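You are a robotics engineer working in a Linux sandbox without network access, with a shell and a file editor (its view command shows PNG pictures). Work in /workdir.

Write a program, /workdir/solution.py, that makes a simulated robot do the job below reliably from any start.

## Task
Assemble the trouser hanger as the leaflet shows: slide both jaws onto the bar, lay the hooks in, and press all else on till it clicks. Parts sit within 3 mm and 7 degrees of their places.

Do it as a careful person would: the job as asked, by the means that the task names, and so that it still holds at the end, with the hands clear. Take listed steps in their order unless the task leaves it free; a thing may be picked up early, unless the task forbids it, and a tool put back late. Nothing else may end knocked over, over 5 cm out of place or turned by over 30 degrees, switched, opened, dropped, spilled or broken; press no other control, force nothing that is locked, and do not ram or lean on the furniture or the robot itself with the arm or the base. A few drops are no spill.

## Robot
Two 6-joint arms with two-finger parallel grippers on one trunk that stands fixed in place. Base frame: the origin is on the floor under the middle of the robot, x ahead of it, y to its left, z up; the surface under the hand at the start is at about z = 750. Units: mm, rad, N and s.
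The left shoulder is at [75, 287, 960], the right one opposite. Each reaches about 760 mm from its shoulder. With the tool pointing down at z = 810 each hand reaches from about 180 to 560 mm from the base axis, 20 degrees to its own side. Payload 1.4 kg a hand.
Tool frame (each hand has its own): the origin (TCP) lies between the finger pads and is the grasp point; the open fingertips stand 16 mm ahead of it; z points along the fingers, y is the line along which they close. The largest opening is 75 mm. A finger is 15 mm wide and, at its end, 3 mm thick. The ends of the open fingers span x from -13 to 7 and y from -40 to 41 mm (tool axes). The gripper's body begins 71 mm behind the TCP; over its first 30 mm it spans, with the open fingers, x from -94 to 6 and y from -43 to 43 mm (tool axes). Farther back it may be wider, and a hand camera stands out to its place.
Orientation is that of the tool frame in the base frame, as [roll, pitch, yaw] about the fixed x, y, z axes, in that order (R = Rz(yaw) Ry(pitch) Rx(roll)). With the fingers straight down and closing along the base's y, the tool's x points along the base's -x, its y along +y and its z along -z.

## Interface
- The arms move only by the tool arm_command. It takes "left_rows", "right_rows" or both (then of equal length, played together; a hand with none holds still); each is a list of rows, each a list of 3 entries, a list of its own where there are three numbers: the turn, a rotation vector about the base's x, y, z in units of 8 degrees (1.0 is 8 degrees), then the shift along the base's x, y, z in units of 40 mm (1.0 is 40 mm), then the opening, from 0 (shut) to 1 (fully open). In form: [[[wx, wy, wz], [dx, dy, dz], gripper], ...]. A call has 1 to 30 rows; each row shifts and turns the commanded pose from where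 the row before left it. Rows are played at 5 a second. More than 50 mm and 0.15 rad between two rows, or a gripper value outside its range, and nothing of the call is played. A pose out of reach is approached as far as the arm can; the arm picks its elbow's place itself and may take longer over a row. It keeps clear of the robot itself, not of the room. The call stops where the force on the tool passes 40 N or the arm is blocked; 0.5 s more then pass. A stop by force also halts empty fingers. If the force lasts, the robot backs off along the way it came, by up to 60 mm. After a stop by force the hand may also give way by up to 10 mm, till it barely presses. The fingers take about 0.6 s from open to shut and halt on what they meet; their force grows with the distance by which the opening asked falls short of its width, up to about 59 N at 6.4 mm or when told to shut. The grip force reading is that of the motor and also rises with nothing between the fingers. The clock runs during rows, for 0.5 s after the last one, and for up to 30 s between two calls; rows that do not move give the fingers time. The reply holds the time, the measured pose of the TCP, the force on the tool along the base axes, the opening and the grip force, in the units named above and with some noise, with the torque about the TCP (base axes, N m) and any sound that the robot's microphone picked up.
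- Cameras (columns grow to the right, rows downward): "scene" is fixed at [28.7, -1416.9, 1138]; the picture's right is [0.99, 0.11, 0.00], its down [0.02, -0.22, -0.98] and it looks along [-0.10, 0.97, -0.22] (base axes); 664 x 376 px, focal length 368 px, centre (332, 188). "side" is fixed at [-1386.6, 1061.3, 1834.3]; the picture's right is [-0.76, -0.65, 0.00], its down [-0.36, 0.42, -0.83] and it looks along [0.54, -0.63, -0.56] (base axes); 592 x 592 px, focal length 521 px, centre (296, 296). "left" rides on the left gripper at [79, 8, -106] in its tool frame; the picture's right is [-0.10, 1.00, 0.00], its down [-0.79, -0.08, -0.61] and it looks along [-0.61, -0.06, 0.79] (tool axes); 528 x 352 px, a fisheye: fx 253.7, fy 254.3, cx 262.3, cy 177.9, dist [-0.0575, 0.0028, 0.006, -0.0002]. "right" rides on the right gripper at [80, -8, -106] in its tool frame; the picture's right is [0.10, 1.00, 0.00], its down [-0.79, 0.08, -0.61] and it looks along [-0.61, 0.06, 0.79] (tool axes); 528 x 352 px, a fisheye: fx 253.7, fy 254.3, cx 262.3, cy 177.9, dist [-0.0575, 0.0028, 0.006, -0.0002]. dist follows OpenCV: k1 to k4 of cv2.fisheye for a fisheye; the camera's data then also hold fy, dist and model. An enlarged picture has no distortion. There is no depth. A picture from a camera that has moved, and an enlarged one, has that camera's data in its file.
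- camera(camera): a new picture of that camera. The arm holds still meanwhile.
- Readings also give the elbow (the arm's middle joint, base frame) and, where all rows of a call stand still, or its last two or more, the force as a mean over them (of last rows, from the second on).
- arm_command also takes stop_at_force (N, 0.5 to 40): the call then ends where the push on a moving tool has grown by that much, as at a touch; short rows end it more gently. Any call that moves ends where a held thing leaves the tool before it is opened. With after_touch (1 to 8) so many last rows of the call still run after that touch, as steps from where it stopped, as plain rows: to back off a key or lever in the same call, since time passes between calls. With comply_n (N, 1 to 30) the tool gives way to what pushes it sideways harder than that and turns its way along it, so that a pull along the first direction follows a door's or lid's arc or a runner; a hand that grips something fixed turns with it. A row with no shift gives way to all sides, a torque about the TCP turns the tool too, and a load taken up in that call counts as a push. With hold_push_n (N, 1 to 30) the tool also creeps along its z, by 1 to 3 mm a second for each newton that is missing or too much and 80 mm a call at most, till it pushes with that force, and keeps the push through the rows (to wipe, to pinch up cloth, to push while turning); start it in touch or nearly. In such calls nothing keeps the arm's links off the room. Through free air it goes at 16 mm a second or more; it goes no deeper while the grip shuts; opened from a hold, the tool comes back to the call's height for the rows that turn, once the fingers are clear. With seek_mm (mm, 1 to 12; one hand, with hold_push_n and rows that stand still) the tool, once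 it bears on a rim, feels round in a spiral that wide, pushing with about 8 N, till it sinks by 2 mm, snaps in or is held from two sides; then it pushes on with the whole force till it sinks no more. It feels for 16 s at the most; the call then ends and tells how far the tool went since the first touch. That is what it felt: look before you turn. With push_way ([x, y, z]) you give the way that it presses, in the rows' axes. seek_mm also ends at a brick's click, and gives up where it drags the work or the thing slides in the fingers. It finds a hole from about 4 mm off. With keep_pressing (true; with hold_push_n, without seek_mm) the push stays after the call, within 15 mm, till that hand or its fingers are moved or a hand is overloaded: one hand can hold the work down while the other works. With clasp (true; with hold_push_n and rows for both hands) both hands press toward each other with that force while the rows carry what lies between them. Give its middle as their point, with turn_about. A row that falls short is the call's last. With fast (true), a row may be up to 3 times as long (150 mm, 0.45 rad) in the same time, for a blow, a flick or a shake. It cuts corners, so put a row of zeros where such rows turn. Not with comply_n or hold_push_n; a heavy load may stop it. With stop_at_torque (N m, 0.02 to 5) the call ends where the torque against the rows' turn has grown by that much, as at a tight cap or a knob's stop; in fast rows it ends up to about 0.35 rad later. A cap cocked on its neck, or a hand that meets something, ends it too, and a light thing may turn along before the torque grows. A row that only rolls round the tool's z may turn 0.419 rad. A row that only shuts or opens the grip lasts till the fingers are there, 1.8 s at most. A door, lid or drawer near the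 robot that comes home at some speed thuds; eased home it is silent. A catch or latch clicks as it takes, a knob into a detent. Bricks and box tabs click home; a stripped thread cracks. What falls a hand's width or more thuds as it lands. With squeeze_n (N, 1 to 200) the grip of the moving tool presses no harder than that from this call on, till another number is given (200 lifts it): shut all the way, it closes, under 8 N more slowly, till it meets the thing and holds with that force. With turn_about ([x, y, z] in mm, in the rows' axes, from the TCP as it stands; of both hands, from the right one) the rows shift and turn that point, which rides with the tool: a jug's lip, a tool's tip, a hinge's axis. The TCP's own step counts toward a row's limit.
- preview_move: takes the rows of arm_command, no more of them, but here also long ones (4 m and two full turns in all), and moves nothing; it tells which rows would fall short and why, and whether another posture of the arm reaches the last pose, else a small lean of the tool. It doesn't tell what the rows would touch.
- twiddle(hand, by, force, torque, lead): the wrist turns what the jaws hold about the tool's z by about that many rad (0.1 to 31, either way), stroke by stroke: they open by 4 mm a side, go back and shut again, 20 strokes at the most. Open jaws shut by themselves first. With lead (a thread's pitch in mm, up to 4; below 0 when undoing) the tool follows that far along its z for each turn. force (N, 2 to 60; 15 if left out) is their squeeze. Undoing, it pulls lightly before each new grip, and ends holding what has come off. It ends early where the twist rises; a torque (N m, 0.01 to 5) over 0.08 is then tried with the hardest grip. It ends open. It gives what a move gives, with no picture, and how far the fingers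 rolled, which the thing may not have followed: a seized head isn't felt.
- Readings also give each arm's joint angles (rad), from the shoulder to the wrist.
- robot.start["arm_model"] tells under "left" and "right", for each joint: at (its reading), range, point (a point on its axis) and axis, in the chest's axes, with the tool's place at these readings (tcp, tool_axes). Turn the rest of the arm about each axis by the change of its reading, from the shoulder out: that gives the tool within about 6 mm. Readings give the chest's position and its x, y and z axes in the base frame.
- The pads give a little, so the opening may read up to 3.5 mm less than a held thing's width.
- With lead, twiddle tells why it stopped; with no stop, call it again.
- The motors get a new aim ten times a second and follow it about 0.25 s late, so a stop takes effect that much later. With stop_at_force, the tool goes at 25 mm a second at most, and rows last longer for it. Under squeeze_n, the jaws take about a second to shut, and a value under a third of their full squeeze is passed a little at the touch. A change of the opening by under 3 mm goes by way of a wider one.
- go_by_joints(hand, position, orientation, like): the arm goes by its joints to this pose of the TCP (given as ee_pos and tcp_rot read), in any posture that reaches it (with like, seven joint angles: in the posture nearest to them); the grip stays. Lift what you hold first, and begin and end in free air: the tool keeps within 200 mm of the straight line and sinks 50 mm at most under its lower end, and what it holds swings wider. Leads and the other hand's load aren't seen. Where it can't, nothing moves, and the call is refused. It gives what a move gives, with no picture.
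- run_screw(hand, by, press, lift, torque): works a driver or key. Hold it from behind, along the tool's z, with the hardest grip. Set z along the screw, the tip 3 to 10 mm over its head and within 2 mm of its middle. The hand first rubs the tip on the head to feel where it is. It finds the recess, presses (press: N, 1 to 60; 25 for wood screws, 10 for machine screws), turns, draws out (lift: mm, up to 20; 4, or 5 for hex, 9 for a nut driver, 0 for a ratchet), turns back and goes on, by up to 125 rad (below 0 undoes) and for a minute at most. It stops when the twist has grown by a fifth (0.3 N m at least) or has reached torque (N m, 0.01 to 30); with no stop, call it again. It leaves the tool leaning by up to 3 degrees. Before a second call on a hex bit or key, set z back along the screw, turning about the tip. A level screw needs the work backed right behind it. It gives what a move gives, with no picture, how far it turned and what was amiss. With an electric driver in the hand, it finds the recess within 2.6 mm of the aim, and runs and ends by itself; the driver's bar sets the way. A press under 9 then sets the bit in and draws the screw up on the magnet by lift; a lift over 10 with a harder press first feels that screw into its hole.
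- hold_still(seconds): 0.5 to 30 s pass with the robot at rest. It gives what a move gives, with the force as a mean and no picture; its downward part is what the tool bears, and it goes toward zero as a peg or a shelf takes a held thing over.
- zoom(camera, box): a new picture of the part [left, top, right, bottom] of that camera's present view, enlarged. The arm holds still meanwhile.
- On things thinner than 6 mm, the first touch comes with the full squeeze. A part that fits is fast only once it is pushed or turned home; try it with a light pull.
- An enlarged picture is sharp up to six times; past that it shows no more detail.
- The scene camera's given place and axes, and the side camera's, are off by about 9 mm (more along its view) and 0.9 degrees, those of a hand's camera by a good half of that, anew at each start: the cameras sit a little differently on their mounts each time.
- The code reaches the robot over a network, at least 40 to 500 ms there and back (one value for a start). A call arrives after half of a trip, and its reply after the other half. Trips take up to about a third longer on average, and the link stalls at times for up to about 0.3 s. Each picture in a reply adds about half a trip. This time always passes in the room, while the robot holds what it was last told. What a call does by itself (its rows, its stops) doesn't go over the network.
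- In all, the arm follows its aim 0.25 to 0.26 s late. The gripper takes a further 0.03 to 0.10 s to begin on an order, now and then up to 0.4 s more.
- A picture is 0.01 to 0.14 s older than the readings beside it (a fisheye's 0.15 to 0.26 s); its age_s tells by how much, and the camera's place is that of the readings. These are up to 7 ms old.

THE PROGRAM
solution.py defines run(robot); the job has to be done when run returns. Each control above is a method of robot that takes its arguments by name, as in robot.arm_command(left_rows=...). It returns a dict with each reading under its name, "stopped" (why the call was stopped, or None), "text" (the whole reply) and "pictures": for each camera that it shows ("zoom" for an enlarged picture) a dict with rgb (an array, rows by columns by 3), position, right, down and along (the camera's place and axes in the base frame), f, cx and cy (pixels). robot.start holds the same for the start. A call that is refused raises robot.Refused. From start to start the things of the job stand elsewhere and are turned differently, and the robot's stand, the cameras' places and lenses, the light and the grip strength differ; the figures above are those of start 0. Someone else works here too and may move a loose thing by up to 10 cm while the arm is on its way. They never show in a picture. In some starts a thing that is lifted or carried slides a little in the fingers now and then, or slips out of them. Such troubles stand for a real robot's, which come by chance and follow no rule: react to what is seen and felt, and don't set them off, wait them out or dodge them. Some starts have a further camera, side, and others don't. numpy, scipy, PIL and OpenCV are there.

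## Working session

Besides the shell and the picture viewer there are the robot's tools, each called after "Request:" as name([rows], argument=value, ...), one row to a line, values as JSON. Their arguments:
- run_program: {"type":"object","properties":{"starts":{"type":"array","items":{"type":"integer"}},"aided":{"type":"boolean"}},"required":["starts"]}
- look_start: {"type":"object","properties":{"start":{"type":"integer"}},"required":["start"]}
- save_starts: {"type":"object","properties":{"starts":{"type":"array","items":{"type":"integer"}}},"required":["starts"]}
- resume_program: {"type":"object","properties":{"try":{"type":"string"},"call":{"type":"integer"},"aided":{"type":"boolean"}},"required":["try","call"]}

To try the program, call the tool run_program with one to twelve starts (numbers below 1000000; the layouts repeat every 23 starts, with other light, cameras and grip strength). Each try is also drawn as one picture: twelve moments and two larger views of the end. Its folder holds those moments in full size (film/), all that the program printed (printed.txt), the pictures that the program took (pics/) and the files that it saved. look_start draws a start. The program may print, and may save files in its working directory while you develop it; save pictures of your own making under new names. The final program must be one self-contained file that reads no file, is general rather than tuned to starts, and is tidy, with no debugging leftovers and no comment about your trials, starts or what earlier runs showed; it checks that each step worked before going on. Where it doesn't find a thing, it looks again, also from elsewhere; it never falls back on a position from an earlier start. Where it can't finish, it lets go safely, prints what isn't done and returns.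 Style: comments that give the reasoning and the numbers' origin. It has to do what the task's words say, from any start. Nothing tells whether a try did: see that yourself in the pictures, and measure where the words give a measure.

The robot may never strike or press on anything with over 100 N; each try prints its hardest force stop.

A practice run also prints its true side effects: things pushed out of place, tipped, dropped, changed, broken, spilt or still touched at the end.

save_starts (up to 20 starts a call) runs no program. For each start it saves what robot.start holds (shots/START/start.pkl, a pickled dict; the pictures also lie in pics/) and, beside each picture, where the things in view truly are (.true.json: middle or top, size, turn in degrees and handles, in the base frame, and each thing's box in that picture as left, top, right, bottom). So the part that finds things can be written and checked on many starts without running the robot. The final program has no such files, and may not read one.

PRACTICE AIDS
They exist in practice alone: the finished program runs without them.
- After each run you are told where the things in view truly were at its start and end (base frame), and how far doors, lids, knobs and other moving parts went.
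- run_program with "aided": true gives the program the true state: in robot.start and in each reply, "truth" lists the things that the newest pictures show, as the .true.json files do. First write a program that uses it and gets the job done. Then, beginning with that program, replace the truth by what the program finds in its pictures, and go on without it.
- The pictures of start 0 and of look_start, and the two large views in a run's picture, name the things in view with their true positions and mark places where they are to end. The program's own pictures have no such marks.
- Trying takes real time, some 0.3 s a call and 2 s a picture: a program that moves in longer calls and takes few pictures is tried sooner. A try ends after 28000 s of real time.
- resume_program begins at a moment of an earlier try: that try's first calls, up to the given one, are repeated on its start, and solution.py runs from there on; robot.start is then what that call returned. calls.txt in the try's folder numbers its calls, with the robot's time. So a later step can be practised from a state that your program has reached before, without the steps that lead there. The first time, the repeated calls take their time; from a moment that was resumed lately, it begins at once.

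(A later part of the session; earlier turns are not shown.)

Request:
run_program(starts=[23,24,25,26,27,28,29,30,31,32,33,34], aided=true)

```text
start 23: the program ran to its end; ended at 1500 s after 1235 calls; force stops 0; side effects: none; picture: runs/023_start23/film.png
truly, at the start (base frame, mm): white hanger frame middle [492.0, -20.0, 759.0], turned 85.0 degrees; large grey hook middle [349.0, 369.0, 755.0], turned 65.0 degrees; small grey hook middle [382.0, -195.0, 756.0], turned 105.0 degrees; blue hanger jaw middle [330.0, 40.0, 761.0], turned -174.0 degrees; blue hanger jaw middle [537.0, -311.0, 761.0], turned 38.0 degrees; white neck cover middle [412.0, 288.0, 757.0], turned -19.0 degrees; red size button middle [635.0, -211.0, 755.0], turned 176.0 degrees; black grip pad middle [462.0, 201.0, 754.0], turned 168.0 degrees; white hanger lever middle [496.0, 295.0, 754.0], turned 161.0 degrees; grey end stop middle [389.0, 51.0, 757.0], turned 164.0 degrees; black grip pad middle [430.0, -435.0, 754.0], turned 99.0 degrees; white hanger lever middle [419.0, -296.0, 754.0], turned 130.0 degrees; wide steel spring middle [621.0, -113.0, 760.0], turned 156.0 degrees; grey end stop middle [659.0, 16.0, 757.0], turned -68.0 degrees; blue packet middle [375.0, 515.0, 758.0], turned -6.0 degrees; yellow packet middle [505.0, 525.0, 758.0], turned 6.0 degrees
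truly, at the end (base frame, mm): white hanger frame middle [403.0, 72.0, 759.0], turned -90.0 degrees; large grey hook middle [456.0, 71.0, 755.0], turned -91.0 degrees; small grey hook middle [363.0, 71.0, 756.0], turned -89.0 degrees; blue hanger jaw middle [376.0, 188.0, 761.0], turned -88.0 degrees; blue hanger jaw middle [375.0, -48.0, 761.0], turned -90.0 degrees; white neck cover middle [419.0, 71.0, 759.0], turned -90.0 degrees; red size button middle [391.0, 72.0, 767.0], turned -81.0 degrees; black grip pad middle [340.0, 187.0, 757.0], turned -88.0 degrees; white hanger lever middle [376.0, 188.0, 765.0], turned -87.0 degrees; wide steel spring middle [368.0, 188.0, 761.0], turned -87.0 degrees; grey end stop middle [392.0, 227.0, 757.0], turned 91.0 degrees; black grip pad middle [339.0, -48.0, 757.0], turned 89.0 degrees; white hanger lever middle [375.0, -48.0, 765.0], turned -90.0 degrees; wide steel spring middle [367.0, -48.0, 761.0], turned 90.0 degrees; grey end stop middle [391.0, -83.0, 757.0], turned -93.0 degrees; blue packet middle [375.0, 515.0, 758.0], turned -6.0 degrees
truly, parts that move: brown mailer right inner wall turns from 90 (shut) to 0 (open) degrees: 0 at the start, 0 to 0 on the way, 0 at the end; brown mailer right front ear turns from 90 (shut) to 0 (open) degrees: -0 at the start, -0 to -0 on the way, -0 at the end
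the fingers did not get round the end stop
the fingers did not get round the spring
OPEN: []
real 2799 cpu 83

start 24: the program ran to its end; ended at 1578 s after 1382 calls; force stops 0; side effects: none; picture: runs/023_start24/film.png
truly, at the start (base frame, mm): white hanger frame middle [507.0, -60.0, 759.0], turned -90.0 degrees; large grey hook middle [615.0, 114.0, 755.0], turned 91.0 degrees; small grey hook middle [375.0, -466.0, 756.0], turned -21.0 degrees; blue hanger jaw middle [418.0, 231.0, 761.0], turned 158.0 degrees; blue hanger jaw middle [367.0, -110.0, 761.0], turned 140.0 degrees; white neck cover middle [727.0, 243.0, 757.0], turned -141.0 degrees; red size button middle [441.0, -98.0, 755.0], turned -138.0 degrees; black grip pad middle [497.0, 283.0, 754.0], turned 135.0 degrees; white hanger lever middle [387.0, 55.0, 754.0], turned 171.0 degrees; wide steel spring middle [544.0, 214.0, 760.0], turned -141.0 degrees; grey end stop middle [393.0, -225.0, 757.0], turned -108.0 degrees; black grip pad middle [686.0, -275.0, 754.0], turned 75.0 degrees; white hanger lever middle [598.0, -414.0, 754.0], turned -157.0 degrees; wide steel spring middle [673.0, -171.0, 760.0], turned -130.0 degrees; grey end stop middle [634.0, -107.0, 757.0], turned 58.0 degrees; teal dryer arm middle [425.0, -559.0, 758.0], turned 2.0 degrees
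truly, at the end (base frame, mm): white hanger frame middle [408.0, 59.0, 759.0], turned -88.0 degrees; large grey hook middle [461.0, 60.0, 755.0], turned -89.0 degrees; small grey hook middle [368.0, 58.0, 756.0], turned -89.0 degrees; blue hanger jaw middle [376.0, 176.0, 761.0], turned -86.0 degrees; blue hanger jaw middle [385.0, -60.0, 761.0], turned -90.0 degrees; white neck cover middle [424.0, 60.0, 759.0], turned -88.0 degrees; red size button middle [396.0, 59.0, 767.0], turned -134.0 degrees; black grip pad middle [340.0, 173.0, 757.0], turned 96.0 degrees; white hanger lever middle [376.0, 176.0, 765.0], turned -86.0 degrees; wide steel spring middle [368.0, 175.0, 761.0], turned -87.0 degrees; grey end stop middle [403.0, -96.0, 757.0], turned -90.0 degrees; black grip pad middle [349.0, -60.0, 757.0], turned 88.0 degrees; white hanger lever middle [385.0, -60.0, 765.0], turned -90.0 degrees; wide steel spring middle [377.0, -60.0, 761.0], turned -90.0 degrees; grey end stop middle [390.0, 214.0, 757.0], turned 91.0 degrees; blue packet middle [425.0, 465.0, 758.0], turned -6.0 degrees
the fingers did not get round the large hook
the fingers did not get round the lever
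the fingers did not get round the lever
the fingers did not get round the spring
the fingers did not get round the spring
OPEN: []
real 2895 cpu 80

start 25: the program ran to its end; ended at 1317 s after 1132 calls; force stops 0; side effects: none; picture: runs/023_start25/film.png
truly, at the start (base frame, mm): white hanger frame middle [407.0, -60.0, 759.0], turned -90.0 degrees; large grey hook middle [559.0, 40.0, 755.0], turned 69.0 degrees; small grey hook middle [275.0, -199.0, 756.0], turned -6.0 degrees; blue hanger jaw middle [436.0, 174.0, 761.0], turned 47.0 degrees; blue hanger jaw middle [433.0, -432.0, 761.0], turned 116.0 degrees; white neck cover middle [292.0, 101.0, 757.0], turned 62.0 degrees; red size button middle [495.0, -180.0, 755.0], turned -161.0 degrees; black grip pad middle [288.0, 251.0, 754.0], turned 130.0 degrees; white hanger lever middle [343.0, 345.0, 754.0], turned 105.0 degrees; wide steel spring middle [563.0, 205.0, 760.0], turned -123.0 degrees; grey end stop middle [342.0, -71.0, 757.0], turned -106.0 degrees; black grip pad middle [341.0, -23.0, 754.0], turned 96.0 degrees; white hanger lever middle [549.0, -89.0, 754.0], turned -178.0 degrees; wide steel spring middle [477.0, -342.0, 760.0], turned -27.0 degrees; grey end stop middle [233.0, 77.0, 757.0], turned 131.0 degrees; teal dryer arm middle [325.0, -559.0, 758.0], turned 2.0 degrees
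truly, at the end (base frame, mm): white hanger frame middle [402.0, -63.0, 759.0], turned -91.0 degrees; large grey hook middle [455.0, -63.0, 755.0], turned -90.0 degrees; small grey hook middle [362.0, -63.0, 756.0], turned -90.0 degrees; blue hanger jaw middle [376.0, 56.0, 761.0], turned -91.0 degrees; blue hanger jaw middle [372.0, -181.0, 761.0], turned -91.0 degrees; white neck cover middle [418.0, -63.0, 759.0], turned -91.0 degrees; red size button middle [390.0, -63.0, 767.0], turned 55.0 degrees; black grip pad middle [340.0, 56.0, 757.0], turned 90.0 degrees; white hanger lever middle [376.0, 56.0, 765.0], turned -90.0 degrees; wide steel spring middle [368.0, 56.0, 761.0], turned -89.0 degrees; grey end stop middle [387.0, -218.0, 757.0], turned -89.0 degrees; black grip pad middle [336.0, -180.0, 757.0], turned 89.0 degrees; white hanger lever middle [372.0, -181.0, 765.0], turned -90.0 degrees; wide steel spring middle [364.0, -181.0, 761.0], turned -91.0 degrees; grey end stop middle [394.0, 92.0, 757.0], turned 89.0 degrees; blue packet middle [325.0, 465.0, 758.0], turned -6.0 degrees
the fingers did not get round the neck cover
OPEN: []
real 2527 cpu 80

start 26: the program ran to its end; ended at 1510 s after 1345 calls; force stops 0; side effects: none; picture: runs/023_start26/film.png
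truly, at the start (base frame, mm): white hanger frame middle [461.0, -73.0, 759.0], turned -96.0 degrees; large grey hook middle [597.0, -232.0, 755.0], turned -175.0 degrees; small grey hook middle [331.0, -376.0, 756.0], turned -161.0 degrees; blue hanger jaw middle [313.0, 29.0, 761.0], turned -45.0 degrees; blue hanger jaw middle [515.0, -482.0, 761.0], turned 82.0 degrees; white neck cover middle [510.0, 192.0, 757.0], turned 130.0 degrees; red size button middle [576.0, -357.0, 755.0], turned 93.0 degrees; black grip pad middle [343.0, 197.0, 754.0], turned 79.0 degrees; white hanger lever middle [337.0, 352.0, 754.0], turned -48.0 degrees; wide steel spring middle [623.0, 17.0, 760.0], turned -178.0 degrees; grey end stop middle [630.0, 239.0, 757.0], turned 7.0 degrees; black grip pad middle [573.0, 21.0, 754.0], turned -10.0 degrees; white hanger lever middle [343.0, -155.0, 754.0], turned 104.0 degrees; wide steel spring middle [560.0, -45.0, 760.0], turned 8.0 degrees; grey end stop middle [595.0, -122.0, 757.0], turned -127.0 degrees; blue packet middle [375.0, 465.0, 758.0], turned -6.0 degrees
truly, at the end (base frame, mm): white hanger frame middle [400.0, 67.0, 759.0], turned -89.0 degrees; large grey hook middle [453.0, 68.0, 755.0], turned -89.0 degrees; small grey hook middle [360.0, 66.0, 756.0], turned -89.0 degrees; blue hanger jaw middle [369.0, 184.0, 761.0], turned -88.0 degrees; blue hanger jaw middle [375.0, -52.0, 761.0], turned -91.0 degrees; white neck cover middle [415.0, 67.0, 759.0], turned 91.0 degrees; red size button middle [388.0, 67.0, 767.0], turned 143.0 degrees; white hanger lever middle [369.0, 184.0, 765.0], turned -88.0 degrees; wide steel spring middle [361.0, 184.0, 761.0], turned 92.0 degrees; grey end stop middle [385.0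, 222.0, 757.0], turned -88.0 degrees; black grip pad middle [339.0, -52.0, 757.0], turned -92.0 degrees; white hanger lever middle [375.0, -52.0, 765.0], turned -91.0 degrees; wide steel spring middle [367.0, -52.0, 761.0], turned 89.0 degrees; grey end stop middle [391.0, -88.0, 757.0], turned -90.0 degrees; blue packet middle [375.0, 465.0, 758.0], turned -6.0 degrees; teal dryer arm middle [375.0, -559.0, 758.0], turned 2.0 degrees
truly, parts that move: brown mailer right front ear turns from 90 (shut) to 0 (open) degrees: -0 at the start, -0 to -0 on the way, -0 at the end; brown mailer right inner wall turns from 90 (shut) to 0 (open) degrees: 0 at the start, 0 to 0 on the way, 0 at the end; brown mailer right outer wall turns from 90 (shut) to 0 (open) degrees: 0 at the start, 0 to 0 on the way, 0 at the end; brown mailer right wall top turns from 90 (shut) to 0 (open) degrees: 0 at the start, 0 to 0 on the way, 0 at the end
the fingers did not get round the pad
the fingers did not get round the spring
the fingers did not get round the spring
the fingers did not get round the spring
the fingers did not get round the spring
the fingers did not get round the spring
the fingers did not get round the spring
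the fingers did not get round the spring
the fingers did not get round the spring
the spring has slipped
OPEN: []
real 2804 cpu 84

start 27: the program ran to its end; ended at 1399 s after 1035 calls; force stops 0; side effects: none; picture: runs/023_start27/film.png
truly, at the start (base frame, mm): white hanger frame middle [446.0, -69.0, 759.0], turned 86.0 degrees; large grey hook middle [647.0, 171.0, 755.0], turned 86.0 degrees; small grey hook middle [543.0, 8.0, 756.0], turned -157.0 degrees; blue hanger jaw middle [464.0, 185.0, 761.0], turned -138.0 degrees; blue hanger jaw middle [573.0, -275.0, 761.0], turned -76.0 degrees; white neck cover middle [707.0, -37.0, 757.0], turned -169.0 degrees; red size button middle [680.0, -141.0, 755.0], turned -32.0 degrees; black grip pad middle [569.0, 301.0, 754.0], turned -12.0 degrees; white hanger lever middle [429.0, 430.0, 754.0], turned -54.0 degrees; wide steel spring middle [515.0, 363.0, 760.0], turned 16.0 degrees; grey end stop middle [324.0, -76.0, 757.0], turned 170.0 degrees; black grip pad middle [549.0, -411.0, 754.0], turned -151.0 degrees; white hanger lever middle [401.0, -363.0, 754.0], turned -153.0 degrees; wide steel spring middle [514.0, -357.0, 760.0], turned 112.0 degrees; grey end stop middle [541.0, -116.0, 757.0], turned -59.0 degrees; blue packet middle [425.0, 515.0, 758.0], turned -6.0 degrees
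truly, at the end (base frame, mm): white hanger frame middle [405.0, -69.0, 759.0], turned -92.0 degrees; large grey hook middle [458.0, -70.0, 755.0], turned -92.0 degrees; small grey hook middle [364.0, -67.0, 756.0], turned -93.0 degrees; blue hanger jaw middle [381.0, 51.0, 761.0], turned -94.0 degrees; blue hanger jaw middle [373.0, -185.0, 761.0], turned -92.0 degrees; white neck cover middle [420.0, -69.0, 759.0], turned 88.0 degrees; red size button middle [393.0, -68.0, 767.0], turned 84.0 degrees; white hanger lever middle [381.0, 51.0, 765.0], turned -94.0 degrees; wide steel spring middle [373.0, 51.0, 761.0], turned 86.0 degrees; grey end stop middle [398.0, 87.0, 757.0], turned 87.0 degrees; black grip pad middle [337.0, -184.0, 757.0], turned -92.0 degrees; white hanger lever middle [373.0, -185.0, 765.0], turned -92.0 degrees; wide steel spring middle [365.0, -185.0, 761.0], turned 88.0 degrees; grey end stop middle [387.0, -223.0, 757.0], turned -92.0 degrees; teal dryer arm middle [425.0, -509.0, 758.0], turned 2.0 degrees; blue packet middle [425.0, 515.0, 758.0], turned -6.0 degrees
truly, parts that move: brown mailer right inner wall turns from 90 (shut) to 0 (open) degrees: 0 at the start, 0 to 0 on the way, 0 at the end; brown mailer right outer wall turns from 90 (shut) to 0 (open) degrees: 0 at the start, 0 to 0 on the way, 0 at the end; brown mailer right front ear turns from 90 (shut) to 0 (open) degrees: -0 at the start, -0 to -0 on the way, -0 at the end
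the jaw has been moved
OPEN: []
real 2675 cpu 70

start 28: the program ran to its end; ended at 1554 s after 1238 calls; force stops 0; side effects: none; picture: runs/023_start28/film.png
truly, at the start (base frame, mm): white hanger frame middle [507.0, -66.0, 759.0], turned -88.0 degrees; large grey hook middle [706.0, -46.0, 755.0], turned -156.0 degrees; small grey hook middle [586.0, -58.0, 756.0], turned -4.0 degrees; blue hanger jaw middle [543.0, 238.0, 761.0], turned 67.0 degrees; blue hanger jaw middle [420.0, -68.0, 761.0], turned 11.0 degrees; white neck cover middle [650.0, 151.0, 757.0], turned -92.0 degrees; red size button middle [363.0, -228.0, 755.0], turned -7.0 degrees; black grip pad middle [400.0, 398.0, 754.0], turned 148.0 degrees; white hanger lever middle [370.0, 322.0, 754.0], turned 118.0 degrees; wide steel spring middle [384.0, 37.0, 760.0], turned -48.0 degrees; grey end stop middle [324.0, -15.0, 757.0], turned 27.0 degrees; black grip pad middle [660.0, -287.0, 754.0], turned 34.0 degrees; white hanger lever middle [445.0, -354.0, 754.0], turned 117.0 degrees; wide steel spring middle [611.0, -260.0, 760.0], turned -135.0 degrees; grey end stop middle [601.0, -446.0, 757.0], turned -129.0 degrees; blue packet middle [425.0, 465.0, 758.0], turned -6.0 degrees
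truly, at the end (base frame, mm): white hanger frame middle [389.0, 67.0, 759.0], turned -89.0 degrees; large grey hook middle [442.0, 68.0, 755.0], turned -88.0 degrees; small grey hook middle [349.0, 66.0, 756.0], turned -90.0 degrees; blue hanger jaw middle [359.0, 185.0, 761.0], turned -89.0 degrees; blue hanger jaw middle [364.0, -51.0, 761.0], turned -88.0 degrees; white neck cover middle [405.0, 67.0, 759.0], turned -89.0 degrees; red size button middle [377.0, 67.0, 767.0], turned -11.0 degrees; white hanger lever middle [359.0, 185.0, 765.0], turned -89.0 degrees; wide steel spring middle [351.0, 185.0, 761.0], turned -89.0 degrees; grey end stop middle [374.0, 221.0, 757.0], turned -89.0 degrees; black grip pad middle [328.0, -53.0, 757.0], turned 93.0 degrees; white hanger lever middle [364.0, -51.0, 765.0], turned -87.0 degrees; wide steel spring middle [356.0, -52.0, 761.0], turned -87.0 degrees; grey end stop middle [380.0, -88.0, 757.0], turned 92.0 degrees; blue packet middle [425.0, 465.0, 758.0], turned -6.0 degrees; teal dryer arm middle [425.0, -559.0, 758.0], turned 2.0 degrees
truly, parts that move: brown mailer right front ear turns from 90 (shut) to 0 (open) degrees: -0 at the start, -0 to -0 on the way, -0 at the end; brown mailer right inner wall turns from 90 (shut) to 0 (open) degrees: 0 at the start, 0 to 0 on the way, 0 at the end; brown mailer right wall top turns from 90 (shut) to 0 (open) degrees: 0 at the start, 0 to 0 on the way, 0 at the end
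the left arm was stopped: stopped in row 9 (left hand): the held thing left the tool; the commanded pose is now the measured one
the fingers did not get round the small hook
OPEN: []
real 2771 cpu 79

start 29: the program ran to its end; ended at 1728 s after 1501 calls; force stops 1, the hardest at 40 N; side effects: hanger frame is still touched; picture: runs/023_start29/film.png
truly, at the start (base frame, mm): white hanger frame middle [468.0, -112.0, 759.0], turned 93.0 degrees; large grey hook middle [567.0, 133.0, 755.0], turned -73.0 degrees; small grey hook middle [317.0, -43.0, 756.0], turned 175.0 degrees; blue hanger jaw middle [354.0, 427.0, 761.0], turned -174.0 degrees; blue hanger jaw middle [363.0, -406.0, 761.0], turned 112.0 degrees; white neck cover middle [388.0, 26.0, 757.0], turned 137.0 degrees; red size button middle [615.0, -274.0, 755.0], turned 110.0 degrees; black grip pad middle [335.0, 44.0, 754.0], turned 82.0 degrees; white hanger lever middle [542.0, 254.0, 754.0], turned 157.0 degrees; wide steel spring middle [616.0, 356.0, 760.0], turned -15.0 degrees; grey end stop middle [400.0, -154.0, 757.0], turned -42.0 degrees; white hanger lever middle [576.0, -195.0, 754.0], turned 64.0 degrees; wide steel spring middle [396.0, -73.0, 760.0], turned -149.0 degrees; grey end stop middle [433.0, -333.0, 757.0], turned -138.0 degrees; teal dryer arm middle [375.0, -509.0, 758.0], turned 2.0 degrees; teal dryer arm middle [375.0, -573.0, 758.0], turned 180.0 degrees
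truly, at the end (base frame, mm): white hanger frame middle [387.0, -73.0, 760.0], turned -107.0 degrees; large grey hook middle [438.0, -88.0, 755.0], turned -106.0 degrees; small grey hook middle [349.0, -61.0, 756.0], turned -107.0 degrees; blue hanger jaw middle [395.0, 49.0, 761.0], turned -107.0 degrees; blue hanger jaw middle [326.0, -173.0, 761.0], turned -108.0 degrees; white neck cover middle [401.0, -77.0, 759.0], turned -107.0 degrees; red size button middle [375.0, -69.0, 767.0], turned 122.0 degrees; black grip pad middle [361.0, 60.0, 757.0], turned 75.0 degrees; white hanger lever middle [542.0, 254.0, 754.0], turned 157.0 degrees; grey end stop middle [421.0, 79.0, 757.0], turned 74.0 degrees; black grip pad middle [291.0, -162.0, 757.0], turned -108.0 degrees; white hanger lever middle [576.0, -195.0, 754.0], turned 64.0 degrees; wide steel spring middle [289.0, -124.0, 760.0], turned -179.0 degrees; grey end stop middle [326.0, -239.0, 757.0], turned -117.0 degrees; blue packet middle [375.0, 515.0, 758.0], turned -6.0 degrees; brown mailer right inner wall middle [410.0, 631.0, 751.0], turned to 0.0 degrees (shut 90.0, open 0.0)
truly, parts that move: brown mailer right inner wall turns from 90 (shut) to 0 (open) degrees: 0 at the start, 0 to 0 on the way, 0 at the end; brown mailer right front ear turns from 90 (shut) to 0 (open) degrees: -0 at the start, -0 to -0 on the way, -0 at the end
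the fingers did not get round the large hook
the fingers did not get round the button
the right arm was stopped: stopped in row 2 (right hand): the force on the tool passed its limit at 40 N (the readings are from after the stop); the commanded pose is now the measured one
the fingers missed the end stop
the fingers missed the end stop
the fingers missed the end stop
the fingers missed the end stop
the fingers missed the end stop
the fingers missed the end stop
the fingers missed the end stop
the fingers missed the end stop
the fingers missed the end stop
the fingers missed the end stop
str(s) for s in job.open_seats()]); note('END',[str(s) for s in job.open_seats()])
                                                    ~~~~~~~~~~~~^^
  File "solution.py", line 2239, in withdraw
    action()
    ~~~~~~^^
  File "solution.py", line 2199, in recover
    self.let_go(arm, 4)
    ~~~~~~~~~~~^^^^^^^^
  File "solution.py", line 1693, in let_go
    arm.fingers(arm.width + spare)
    ~~~~~~~~~~~^^^^^^^^^^^^^^^^^^^
  File "solution.py", line 990, in fingers
    self.play([self.q] * 3, opening, **options)
    ~~~~~~~~~^^^^^^^^^^^^^^^^^^^^^^^^^^^^^^^^^^
  File "solution.py", line 850, in play
    reply = self.robot.arm_command(**{self.side + "_rows": rows[first:first + 30]}, **options)
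  File "solution.py", line 2265, in f
    if len(s.calls)>int(CFG.get('max',1700)): raise RuntimeError('cap')
                                              ^^^^^^^^^^^^^^^^^^^^^^^^^
RuntimeError: cap

real 3082 cpu 84

start 30: the program ran to its end; ended at 1299 s after 1108 calls; force stops 0; side effects: none; picture: runs/023_start30/film.png
truly, at the start (base frame, mm): white hanger frame middle [449.0, -50.0, 759.0], turned -93.0 degrees; large grey hook middle [593.0, 80.0, 755.0], turned 69.0 degrees; small grey hook middle [653.0, -166.0, 756.0], turned 4.0 degrees; blue hanger jaw middle [564.0, -49.0, 761.0], turned 129.0 degrees; blue hanger jaw middle [414.0, -326.0, 761.0], turned 1.0 degrees; white neck cover middle [367.0, 170.0, 757.0], turned -96.0 degrees; red size button middle [319.0, -164.0, 755.0], turned -97.0 degrees; black grip pad middle [673.0, 226.0, 754.0], turned -147.0 degrees; white hanger lever middle [565.0, 229.0, 754.0], turned 15.0 degrees; wide steel spring middle [400.0, 258.0, 760.0], turned 78.0 degrees; grey end stop middle [598.0, 313.0, 757.0], turned -134.0 degrees; black grip pad middle [578.0, -153.0, 754.0], turned -77.0 degrees; white hanger lever middle [528.0, -445.0, 754.0], turned -69.0 degrees; wide steel spring middle [549.0, -262.0, 760.0], turned -19.0 degrees; grey end stop middle [303.0, -45.0, 757.0], turned 140.0 degrees; blue packet middle [375.0, 465.0, 758.0], turned -6.0 degrees
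truly, at the end (base frame, mm): white hanger frame middle [389.0, -71.0, 759.0], turned -90.0 degrees; large grey hook middle [443.0, -71.0, 755.0], turned -89.0 degrees; small grey hook middle [349.0, -71.0, 756.0], turned -91.0 degrees; blue hanger jaw middle [361.0, 47.0, 761.0], turned -88.0 degrees; blue hanger jaw middle [361.0, -191.0, 761.0], turned -90.0 degrees; white neck cover middle [405.0, -71.0, 759.0], turned 90.0 degrees; red size button middle [377.0, -71.0, 767.0], turned -23.0 degrees; white hanger lever middle [361.0, 47.0, 765.0], turned -87.0 degrees; wide steel spring middle [353.0, 47.0, 761.0], turned 92.0 degrees; grey end stop middle [377.0, 84.0, 757.0], turned 90.0 degrees; black grip pad middle [325.0, -191.0, 757.0], turned -91.0 degrees; white hanger lever middle [361.0, -191.0, 765.0], turned -89.0 degrees; wide steel spring middle [353.0, -191.0, 761.0], turned 91.0 degrees; grey end stop middle [377.0, -226.0, 757.0], turned -89.0 degrees; blue packet middle [375.0, 465.0, 758.0], turned -6.0 degrees; teal dryer arm middle [375.0, -559.0, 758.0], turned 2.0 degrees
truly, parts that move: brown mailer right front ear turns from 90 (shut) to 0 (open) degrees: -0 at the start, -0 to -0 on the way, -0 at the end; brown mailer right inner wall turns from 90 (shut) to 0 (open) degrees: 0 at the start, 0 to 0 on the way, 0 at the end; brown mailer right wall top turns from 90 (shut) to 0 (open) degrees: 0 at the start, 0 to 0 on the way, 0 at the end
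the small hook has been moved
the jaw has slipped
OPEN: []
real 2444 cpu 76

start 31: the program ran to its end; ended at 1517 s after 1267 calls; force stops 0; side effects: none; picture: runs/023_start31/film.png
truly, at the start (base frame, mm): white hanger frame middle [457.0, -60.0, 759.0], turned -90.0 degrees; large grey hook middle [612.0, 39.0, 755.0], turned 87.0 degrees; small grey hook middle [629.0, -69.0, 756.0], turned 90.0 degrees; blue hanger jaw middle [484.0, 223.0, 761.0], turned -158.0 degrees; blue hanger jaw middle [340.0, -277.0, 761.0], turned 148.0 degrees; white neck cover middle [376.0, 293.0, 757.0], turned 35.0 degrees; red size button middle [536.0, -96.0, 755.0], turned -100.0 degrees; black grip pad middle [312.0, -59.0, 754.0], turned 136.0 degrees; white hanger lever middle [363.0, 53.0, 754.0], turned -161.0 degrees; wide steel spring middle [594.0, 186.0, 760.0], turned 80.0 degrees; grey end stop middle [496.0, 138.0, 757.0], turned 164.0 degrees; black grip pad middle [563.0, -56.0, 754.0], turned 164.0 degrees; white hanger lever middle [551.0, -245.0, 754.0], turned 3.0 degrees; wide steel spring middle [633.0, -266.0, 760.0], turned 159.0 degrees; grey end stop middle [547.0, -150.0, 757.0], turned 69.0 degrees; teal dryer arm middle [375.0, -559.0, 758.0], turned 2.0 degrees
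truly, at the end (base frame, mm): white hanger frame middle [391.0, 81.0, 759.0], turned -88.0 degrees; large grey hook middle [444.0, 82.0, 755.0], turned -89.0 degrees; small grey hook middle [350.0, 80.0, 756.0], turned -88.0 degrees; blue hanger jaw middle [359.0, 198.0, 761.0], turned -89.0 degrees; blue hanger jaw middle [367.0, -37.0, 761.0], turned -88.0 degrees; white neck cover middle [406.0, 81.0, 759.0], turned 92.0 degrees; red size button middle [379.0, 80.0, 767.0], turned 146.0 degrees; black grip pad middle [323.0, 198.0, 757.0], turned -89.0 degrees; white hanger lever middle [359.0, 198.0, 765.0], turned -88.0 degrees; wide steel spring middle [351.0, 198.0, 761.0], turned 90.0 degrees; grey end stop middle [374.0, 235.0, 757.0], turned 93.0 degrees; black grip pad middle [331.0, -38.0, 757.0], turned 90.0 degrees; white hanger lever middle [367.0, -37.0, 765.0], turned -88.0 degrees; wide steel spring middle [359.0, -37.0, 761.0], turned -88.0 degrees; grey end stop middle [384.0, -74.0, 757.0], turned 91.0 degrees; blue packet middle [375.0, 465.0, 758.0], turned -6.0 degrees
the fingers did not get round the large hook
the fingers did not get round the spring
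OPEN: []
real 2955 cpu 75

start 32: the program ran to its end; ended at 1793 s after 1107 calls; force stops 0; side effects: none; picture: runs/023_start32/film.png
truly, at the start (base frame, mm): white hanger frame middle [358.0, -45.0, 759.0], turned -103.0 degrees; large grey hook middle [537.0, 132.0, 755.0], turned -50.0 degrees; small grey hook middle [616.0, -88.0, 756.0], turned 147.0 degrees; blue hanger jaw middle [389.0, 228.0, 761.0], turned 79.0 degrees; blue hanger jaw middle [518.0, -284.0, 761.0], turned 30.0 degrees; white neck cover middle [237.0, 159.0, 757.0], turned 151.0 degrees; red size button middle [550.0, -410.0, 755.0], turned 44.0 degrees; black grip pad middle [601.0, 285.0, 754.0], turned 151.0 degrees; white hanger lever middle [334.0, 346.0, 754.0], turned 67.0 degrees; wide steel spring middle [531.0, 278.0, 760.0], turned 168.0 degrees; grey end stop middle [462.0, 295.0, 757.0], turned 37.0 degrees; black grip pad middle [413.0, -298.0, 754.0], turned 91.0 degrees; white hanger lever middle [312.0, -357.0, 754.0], turned 170.0 degrees; wide steel spring middle [457.0, -83.0, 760.0], turned -13.0 degrees; grey end stop middle [533.0, -28.0, 757.0], turned 60.0 degrees; blue packet middle [325.0, 465.0, 758.0], turned -6.0 degrees
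truly, at the end (base frame, mm): white hanger frame middle [353.0, -59.0, 759.0], turned -104.0 degrees; large grey hook middle [405.0, -70.0, 755.0], turned -102.0 degrees; small grey hook middle [314.0, -50.0, 756.0], turned -102.0 degrees; blue hanger jaw middle [354.0, 62.0, 761.0], turned -103.0 degrees; blue hanger jaw middle [298.0, -167.0, 761.0], turned -103.0 degrees; white neck cover middle [368.0, -62.0, 759.0], turned -103.0 degrees; red size button middle [342.0, -56.0, 767.0], turned 125.0 degrees; black grip pad middle [319.0, 71.0, 757.0], turned -104.0 degrees; white hanger lever middle [354.0, 62.0, 765.0], turned -104.0 degrees; wide steel spring middle [346.0, 64.0, 761.0], turned -104.0 degrees; grey end stop middle [378.0, 95.0, 757.0], turned -103.0 degrees; black grip pad middle [263.0, -159.0, 757.0], turned 77.0 degrees; white hanger lever middle [298.0, -167.0, 765.0], turned -103.0 degrees; wide steel spring middle [290.0, -166.0, 761.0], turned -103.0 degrees; grey end stop middle [305.0, -207.0, 757.0], turned 75.0 degrees; blue packet middle [325.0, 465.0, 758.0], turned -6.0 degrees
truly, parts that move: brown mailer right inner wall turns from 90 (shut) to 0 (open) degrees: 0 at the start, 0 to 0 on the way, 0 at the end; brown mailer right front ear turns from 90 (shut) to 0 (open) degrees: -0 at the start, -0 to -0 on the way, -0 at the end; brown mailer right outer wall turns from 90 (shut) to 0 (open) degrees: 0 at the start, 0 to 0 on the way, 0 at the end
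the jaw on the left is not on the bar
OPEN: []
real 2995 cpu 79

start 33: the program ran to its end; ended at 1304 s after 1137 calls; force stops 1, the hardest at 40 N; side effects: none; picture: runs/023_start33/film.png
truly, at the start (base frame, mm): white hanger frame middle [454.0, 22.0, 759.0], turned -169.0 degrees; large grey hook middle [609.0, 383.0, 755.0], turned 72.0 degrees; small grey hook middle [585.0, -100.0, 756.0], turned -11.0 degrees; blue hanger jaw middle [441.0, 257.0, 761.0], turned 177.0 degrees; blue hanger jaw middle [524.0, -223.0, 761.0], turned 25.0 degrees; white neck cover middle [667.0, 209.0, 757.0], turned 14.0 degrees; red size button middle [341.0, -106.0, 755.0], turned -31.0 degrees; black grip pad middle [525.0, 224.0, 754.0], turned -89.0 degrees; white hanger lever middle [459.0, 410.0, 754.0], turned -134.0 degrees; grey end stop middle [434.0, 111.0, 757.0], turned 84.0 degrees; black grip pad middle [429.0, -86.0, 754.0], turned 89.0 degrees; white hanger lever middle [391.0, -299.0, 754.0], turned -175.0 degrees; wide steel spring middle [470.0, -356.0, 760.0], turned 135.0 degrees; grey end stop middle [303.0, -176.0, 757.0], turned -102.0 degrees; blue packet middle [375.0, 515.0, 758.0], turned -6.0 degrees; brown mailer right inner wall middle [410.0, 631.0, 751.0], turned to 0.0 degrees (shut 90.0, open 0.0)
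truly, at the end (base frame, mm): white hanger frame middle [375.0, 39.0, 759.0], turned 92.0 degrees; large grey hook middle [321.0, 38.0, 755.0], turned 92.0 degrees; small grey hook middle [414.0, 40.0, 756.0], turned 91.0 degrees; blue hanger jaw middle [399.0, 157.0, 761.0], turned 92.0 degrees; blue hanger jaw middle [407.0, -78.0, 761.0], turned 92.0 degrees; white neck cover middle [359.0, 39.0, 759.0], turned -88.0 degrees; red size button middle [387.0, 40.0, 767.0], turned -47.0 degrees; white hanger lever middle [399.0, 157.0, 765.0], turned 92.0 degrees; wide steel spring middle [407.0, 158.0, 761.0], turned -89.0 degrees; grey end stop middle [382.0, 194.0, 757.0], turned 93.0 degrees; black grip pad middle [443.0, -77.0, 757.0], turned 92.0 degrees; white hanger lever middle [407.0, -78.0, 765.0], turned 92.0 degrees; wide steel spring middle [415.0, -78.0, 761.0], turned 92.0 degrees; grey end stop middle [392.0, -115.0, 757.0], turned -88.0 degrees; teal dryer arm middle [375.0, -509.0, 758.0], turned 2.0 degrees; blue packet middle [375.0, 515.0, 758.0], turned -6.0 degrees
truly, parts that move: brown mailer right inner wall turns from 90 (shut) to 0 (open) degrees: 0 at the start, 0 to 0 on the way, 0 at the end; brown mailer right front ear turns from 90 (shut) to 0 (open) degrees: -0 at the start, -0 to -0 on the way, -0 at the end
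the jaw has been moved
the left arm was stopped: stopped in row 2 (left hand): the force on the tool passed its limit at 40 N (the readings are from after the stop); the commanded pose is now the measured one
OPEN: []
real 2613 cpu 71

start 34: the program ran to its end; ended at 1580 s after 1142 calls; force stops 0; side effects: none; picture: runs/023_start34/film.png
truly, at the start (base frame, mm): white hanger frame middle [489.0, 33.0, 759.0], turned -82.0 degrees; large grey hook middle [625.0, 10.0, 755.0], turned 50.0 degrees; small grey hook middle [357.0, -107.0, 756.0], turned 67.0 degrees; blue hanger jaw middle [477.0, 318.0, 761.0], turned 20.0 degrees; blue hanger jaw middle [617.0, -235.0, 761.0], turned -173.0 degrees; white neck cover middle [401.0, 361.0, 757.0], turned -27.0 degrees; red size button middle [511.0, -303.0, 755.0], turned -8.0 degrees; black grip pad middle [404.0, -35.0, 754.0], turned -78.0 degrees; white hanger lever middle [603.0, 165.0, 754.0], turned 10.0 degrees; wide steel spring middle [314.0, 207.0, 760.0], turned 64.0 degrees; grey end stop middle [339.0, -2.0, 757.0], turned -110.0 degrees; black grip pad middle [502.0, -213.0, 754.0], turned -105.0 degrees; white hanger lever middle [449.0, -205.0, 754.0], turned 1.0 degrees; wide steel spring middle [654.0, -125.0, 760.0], turned -37.0 degrees; grey end stop middle [302.0, 114.0, 757.0], turned 128.0 degrees; teal dryer arm middle [375.0, -459.0, 758.0], turned 2.0 degrees
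truly, at the end (base frame, mm): white hanger frame middle [398.0, 78.0, 759.0], turned -77.0 degrees; large grey hook middle [450.0, 90.0, 755.0], turned -77.0 degrees; small grey hook middle [359.0, 70.0, 756.0], turned -78.0 degrees; blue hanger jaw middle [345.0, 187.0, 761.0], turned -77.0 degrees; blue hanger jaw middle [397.0, -43.0, 761.0], turned -77.0 degrees; white neck cover middle [413.0, 82.0, 759.0], turned -77.0 degrees; red size button middle [386.0, 76.0, 767.0], turned -131.0 degrees; white hanger lever middle [345.0, 188.0, 765.0], turned -79.0 degrees; wide steel spring middle [337.0, 185.0, 761.0], turned 102.0 degrees; grey end stop middle [421.0, -75.0, 757.0], turned -80.0 degrees; black grip pad middle [362.0, -51.0, 757.0], turned -78.0 degrees; white hanger lever middle [398.0, -43.0, 765.0], turned -76.0 degrees; wide steel spring middle [390.0, -45.0, 761.0], turned -77.0 degrees; grey end stop middle [352.0, 227.0, 757.0], turned 103.0 degrees; teal dryer arm middle [375.0, -459.0, 758.0], turned 2.0 degrees; teal dryer arm middle [375.0, -523.0, 758.0], turned 180.0 degrees
truly, parts that move: brown mailer right inner wall turns from 90 (shut) to 0 (open) degrees: 0 at the start, 0 to 0 on the way, 0 at the end
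OPEN: []
real 2883 cpu 76
```

```bash
cd /workdir && ls && wc -l src/*.py && ls runs | tail -15
```

```text
dev
pics
runs
shots
solution.py
src
start0
    16 src/00_head.py
    63 src/10_geometry.py
   196 src/20_shapes.py
    30 src/25_kinds.py
   311 src/30_vision.py
   364 src/40_arm.py
   223 src/50_bench.py
    44 src/55_leaflet.py
   244 src/60_plan.py
   198 src/70_handling.py
   301 src/75_fitting.py
   240 src/80_job.py
  2230 total
022_start1
022_start2
022_start3
023_start23
023_start24
023_start25
023_start26
023_start27
023_start28
023_start29
023_start30
023_start31
023_start32
023_start33
023_start34
```

```bash
cd /workdir && cat src/70_handling.py
```

```text
# --------------------------------------------------------------------------------------
# Handling: looking round, taking a part up and putting it down
# --------------------------------------------------------------------------------------

# Fingertips' place, heading and lean (degrees) of the left hand; the right one mirrors them.  Together the
# views show all of the bench that the arms can reach, most of it twice, and the postures are varied enough
# to calibrate the arms.
SURVEY = [((330, 70, 920), -20, 0), ((260, 200, 900), 10, 0), ((340, 250, 900), 40, 0), ((400, 170, 850), 65, 5),
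          ((490, 250, 880), 30, 5), ((560, 250, 920), 30, 25), ((450, 310, 880), -40, 0)]
PARKED = ((230, 460, 900), 45, 0)


def mirrored(arm, tip, heading, lean):
    return hand_pose(np.array(tip) * [1, arm.sign, 1], arm.sign * np.radians(heading), np.radians(lean))


def nearest_equal(kind, T, like):
    return min(equal_poses(kind, T), key=lambda equal: abs(wrap(yaw_of(equal) - yaw_of(like))))


def apart(shape, A, B):
    """How far a point of the shape moves, at most, from pose A to pose B."""
    return np.linalg.norm(apply(A, shape.corners) - apply(B, shape.corners), axis=1).max()


class Handling:
    def __init__(self, robot):
        self.arms = [Arm(robot, side) for side in ("left", "right")]
        self.bench = Bench(self.arms)
        self.grip_in_use = None

    def park(self, arm):
        T = mirrored(arm, *PARKED)
        if np.linalg.norm(arm.T[:3, 3] - T[:3, 3]) > 40:
            arm.travel(T)

    def go(self, arm, T, opening=None):
        """Only one arm is over the work at a time."""
        self.park(self.arms[arm is self.arms[0]])
        arm.travel(T, opening)

    def approach(self, arm, T, opening=None):
        """Goes over a place and makes sure that nothing has been moved there meanwhile."""
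        self.go(arm, T, opening)
        before = {part: part.centre for part in self.bench.parts}
        self.bench.scan(arm)
        for part in self.bench.parts:
            if np.linalg.norm(part.centre - before.get(part, np.inf)) > 8 \
                    and np.linalg.norm(part.centre - arm.tip) < part.shape.radius + 90:
                self.grip_in_use = None  # no fault of the grip
                raise Setback(f"the {part} has been moved")

    def survey(self):
        views = []
        for arm in self.arms:
            best = 0.0
            for station in SURVEY:
                self.go(arm, mirrored(arm, *station), 75 if best < 0.88 else 0)
                if best < 0.88:
                    share, mount = find_fingertips(arm)
                    if share > max(best, 0.5):
                        best = share
                        arm.set_mount(mount)
                views.append((arm, arm.q, arm.body().shape, self.bench.scan(arm, again=True)))
        self.bench.weed()
        for arm, q, hand, view in views:
            view.T = arm.camera(q)
            self.bench.note_mat(view, Body(hand, arm.tool(q)))

    def viewpoints(self, point, height=130):
        """Arms and poses from which to look at a place from several sides."""
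        for arm in sorted(self.arms, key=lambda arm: np.linalg.norm(point - arm.kin.shoulder)):
            x, y, _ = point - arm.kin.shoulder
            for turn in (0, 0.9, -0.9):
                heading = math.atan2(y, x) + turn
                for lean in (0, 0.2, 0.4, 0.6):
                    back = 1.3 * height * math.tan(lean) * np.array([math.cos(heading), math.sin(heading)])
                    T = hand_pose(np.r_[point[:2] - back, TABLE + height], heading, lean)
                    if arm.strain(T) < np.inf:
                        yield arm, T
                        break

    def look_for(self, kind):
        """Looks where the part was last seen, then everywhere, and from other places than before."""
        last_seen = self.bench.last_seen.pop(kind.name, None)
        stations = [] if last_seen is None else list(self.viewpoints(last_seen))[:4]
        for y, x in itertools.product((420, 140, -140, -420), (330, 520, 680)):
            stations += itertools.islice(self.viewpoints(np.array([x, y, TABLE])), 1)
        for arm, T in stations:
            self.go(arm, T, 75)
            self.bench.scan(arm)
            if kind not in self.bench.missing():
                return
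        raise Setback(f"a {kind.name} is not to be found")

    def locate(self, arm, part, reach=10):
        """Takes a close look at a part that lies on the bench."""
        view = arm.zoom(part.centre, part.shape.radius + reach)
        body = Body(part.shape, part.T)
        others = [arm.body()] + [other for other in self.bench.parts if other is not part]
        turns = np.arange(-2, 3) * min(3, 100 / part.shape.radius)
        body.T = best_of(search(view, body, others, reach, turns))[1]
        share = fit(view, body, others, [6, 6, 6, 1.5, 1.5, 5]).share
        if share < 0.55 and part in self.bench.parts:
            self.bench.lose(part)
        if part not in self.bench.parts:
            raise Setback(f"the {part} is no longer where it was")
        self.bench.note(arm, part, inv(view.T) @ body.T, share)

    def straddle(self, part, option):
        """Brings the open fingers down on both sides of a part."""
        grip = self.grip_in_use = option.grip
        arm = grip.arm

        def goal():
            return nearest_equal(part.kind, part.T, option.T) @ grip.tool

        self.approach(arm, goal(), grip.hold.width + SPARE_OPENING)
        self.locate(arm, part)
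        arm.glide(shift(z=min(part.shape.high[2], 15) + 4 - grip.hold.z) @ goal())
        self.locate(arm, part, 5)
        part.touched()
        arm.trim(goal(), TIP, *((2.5, 1.5, 3) if grip.far else (0.8, 0.7, 1.5)))
        miss = arm.tip - apply(goal(), TIP)
        if np.linalg.norm(miss[:2]) > (6 if grip.far else 3) or abs(miss[2]) > 2.2:
            raise Setback(f"the fingers did not get round the {part}")

    def draw_in(self, part, take, leave):
        """A part that is held askew sits badly, so it is held gently and kept just over the mat."""
        arm = take.grip.arm
        self.straddle(part, take)
        step = leave.T[:3, 3] - take.T[:3, 3]
        part.T = shift(*step) @ part.T
        self.bench.lose(part)  # it may turn, and has to be found anew
        try:
            arm.fingers(0, squeeze_n=10)
            end = shift(*step) @ arm.T
            arm.glide(shift(z=3) @ end, step=5)
            while arm.T[2, 3] > end[2, 3] + 0.5 and arm.tap(2):
                pass
        finally:
            arm.fingers(take.grip.hold.width + SPARE_OPENING, squeeze_n=200)
        arm.rise()

    def pick(self, part, option):
        arm, hold = option.grip.arm, option.grip.hold
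        self.straddle(part, option)
        arm.fingers(0)
        if abs(arm.width - hold.width) > 5:
            raise Setback(f"the fingers missed the {part}")
        if part.seat:
            part.seat.part = None
        arm.load, arm.take, part.seat = part, option, None
        part.T = nearest_equal(part.kind, part.T, option.T)
        part.ride_on(arm)
        part.local = shift(y=-apply(part.local, hold[:3])[1]) @ part.local  # closing has centred it
        arm.rise()
        self.check_load(arm, arm.zoom(part.centre, part.shape.radius + 8), 3)

    def check_load(self, arm, view, reach=2):
        """Finds how the part sits in the fingers.  Its height is known best from where it was taken up."""
        part, others = arm.load, [arm.body()] + self.bench.parts
        before = part.T

        def refit(T, slack):
            part.T = T
            reaches = (reach, 1.5, 0.8, 0.4, 0.4)
            return fit(view, part, others, slack, apply(inv(part.local), TIP), reaches).share, part.T

        share, T = refit(before, [1.5, 1.5, 0.4, 2, 2, 3])
        if share < 0.7:  # it may have slid
            part.T = before
            slid_share, slid = refit(best_of(search(view, part, others, 7, (-4, 0, 4)))[1], [3, 3, 2, 5, 5, 4])
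            share, T = best_of([(share, T), (slid_share - 0.12, slid)])
        part.T = T
        if share < 0.5 or abs(arm.width - arm.take.grip.hold.width) > 5:
            part.T = before
            raise Setback(f"the {part} has slipped")

    def let_go(self, arm, spare=SPARE_OPENING):
        part, arm.load = arm.load, None
        if part:
            part.ride_on(None)
        arm.fingers(arm.width + spare)
        arm.rise()

    def put(self, option):
        arm = option.grip.arm
        part = arm.load
        tool = nearest_equal(part.kind, option.T, option.T @ option.grip.tool @ part.local) @ inv(part.local)
        self.approach(arm, tool)
        arm.glide(shift(z=2) @ tool)
        while arm.lowest(arm.T) > -4 and arm.tap(2):
            pass
        if arm.lowest(arm.T) > 5 and not arm.aim_is_sure:
            raise Setback(f"the {arm.side} arm cannot get down there")
        self.let_go(arm)
        self.locate(arm, part)
```

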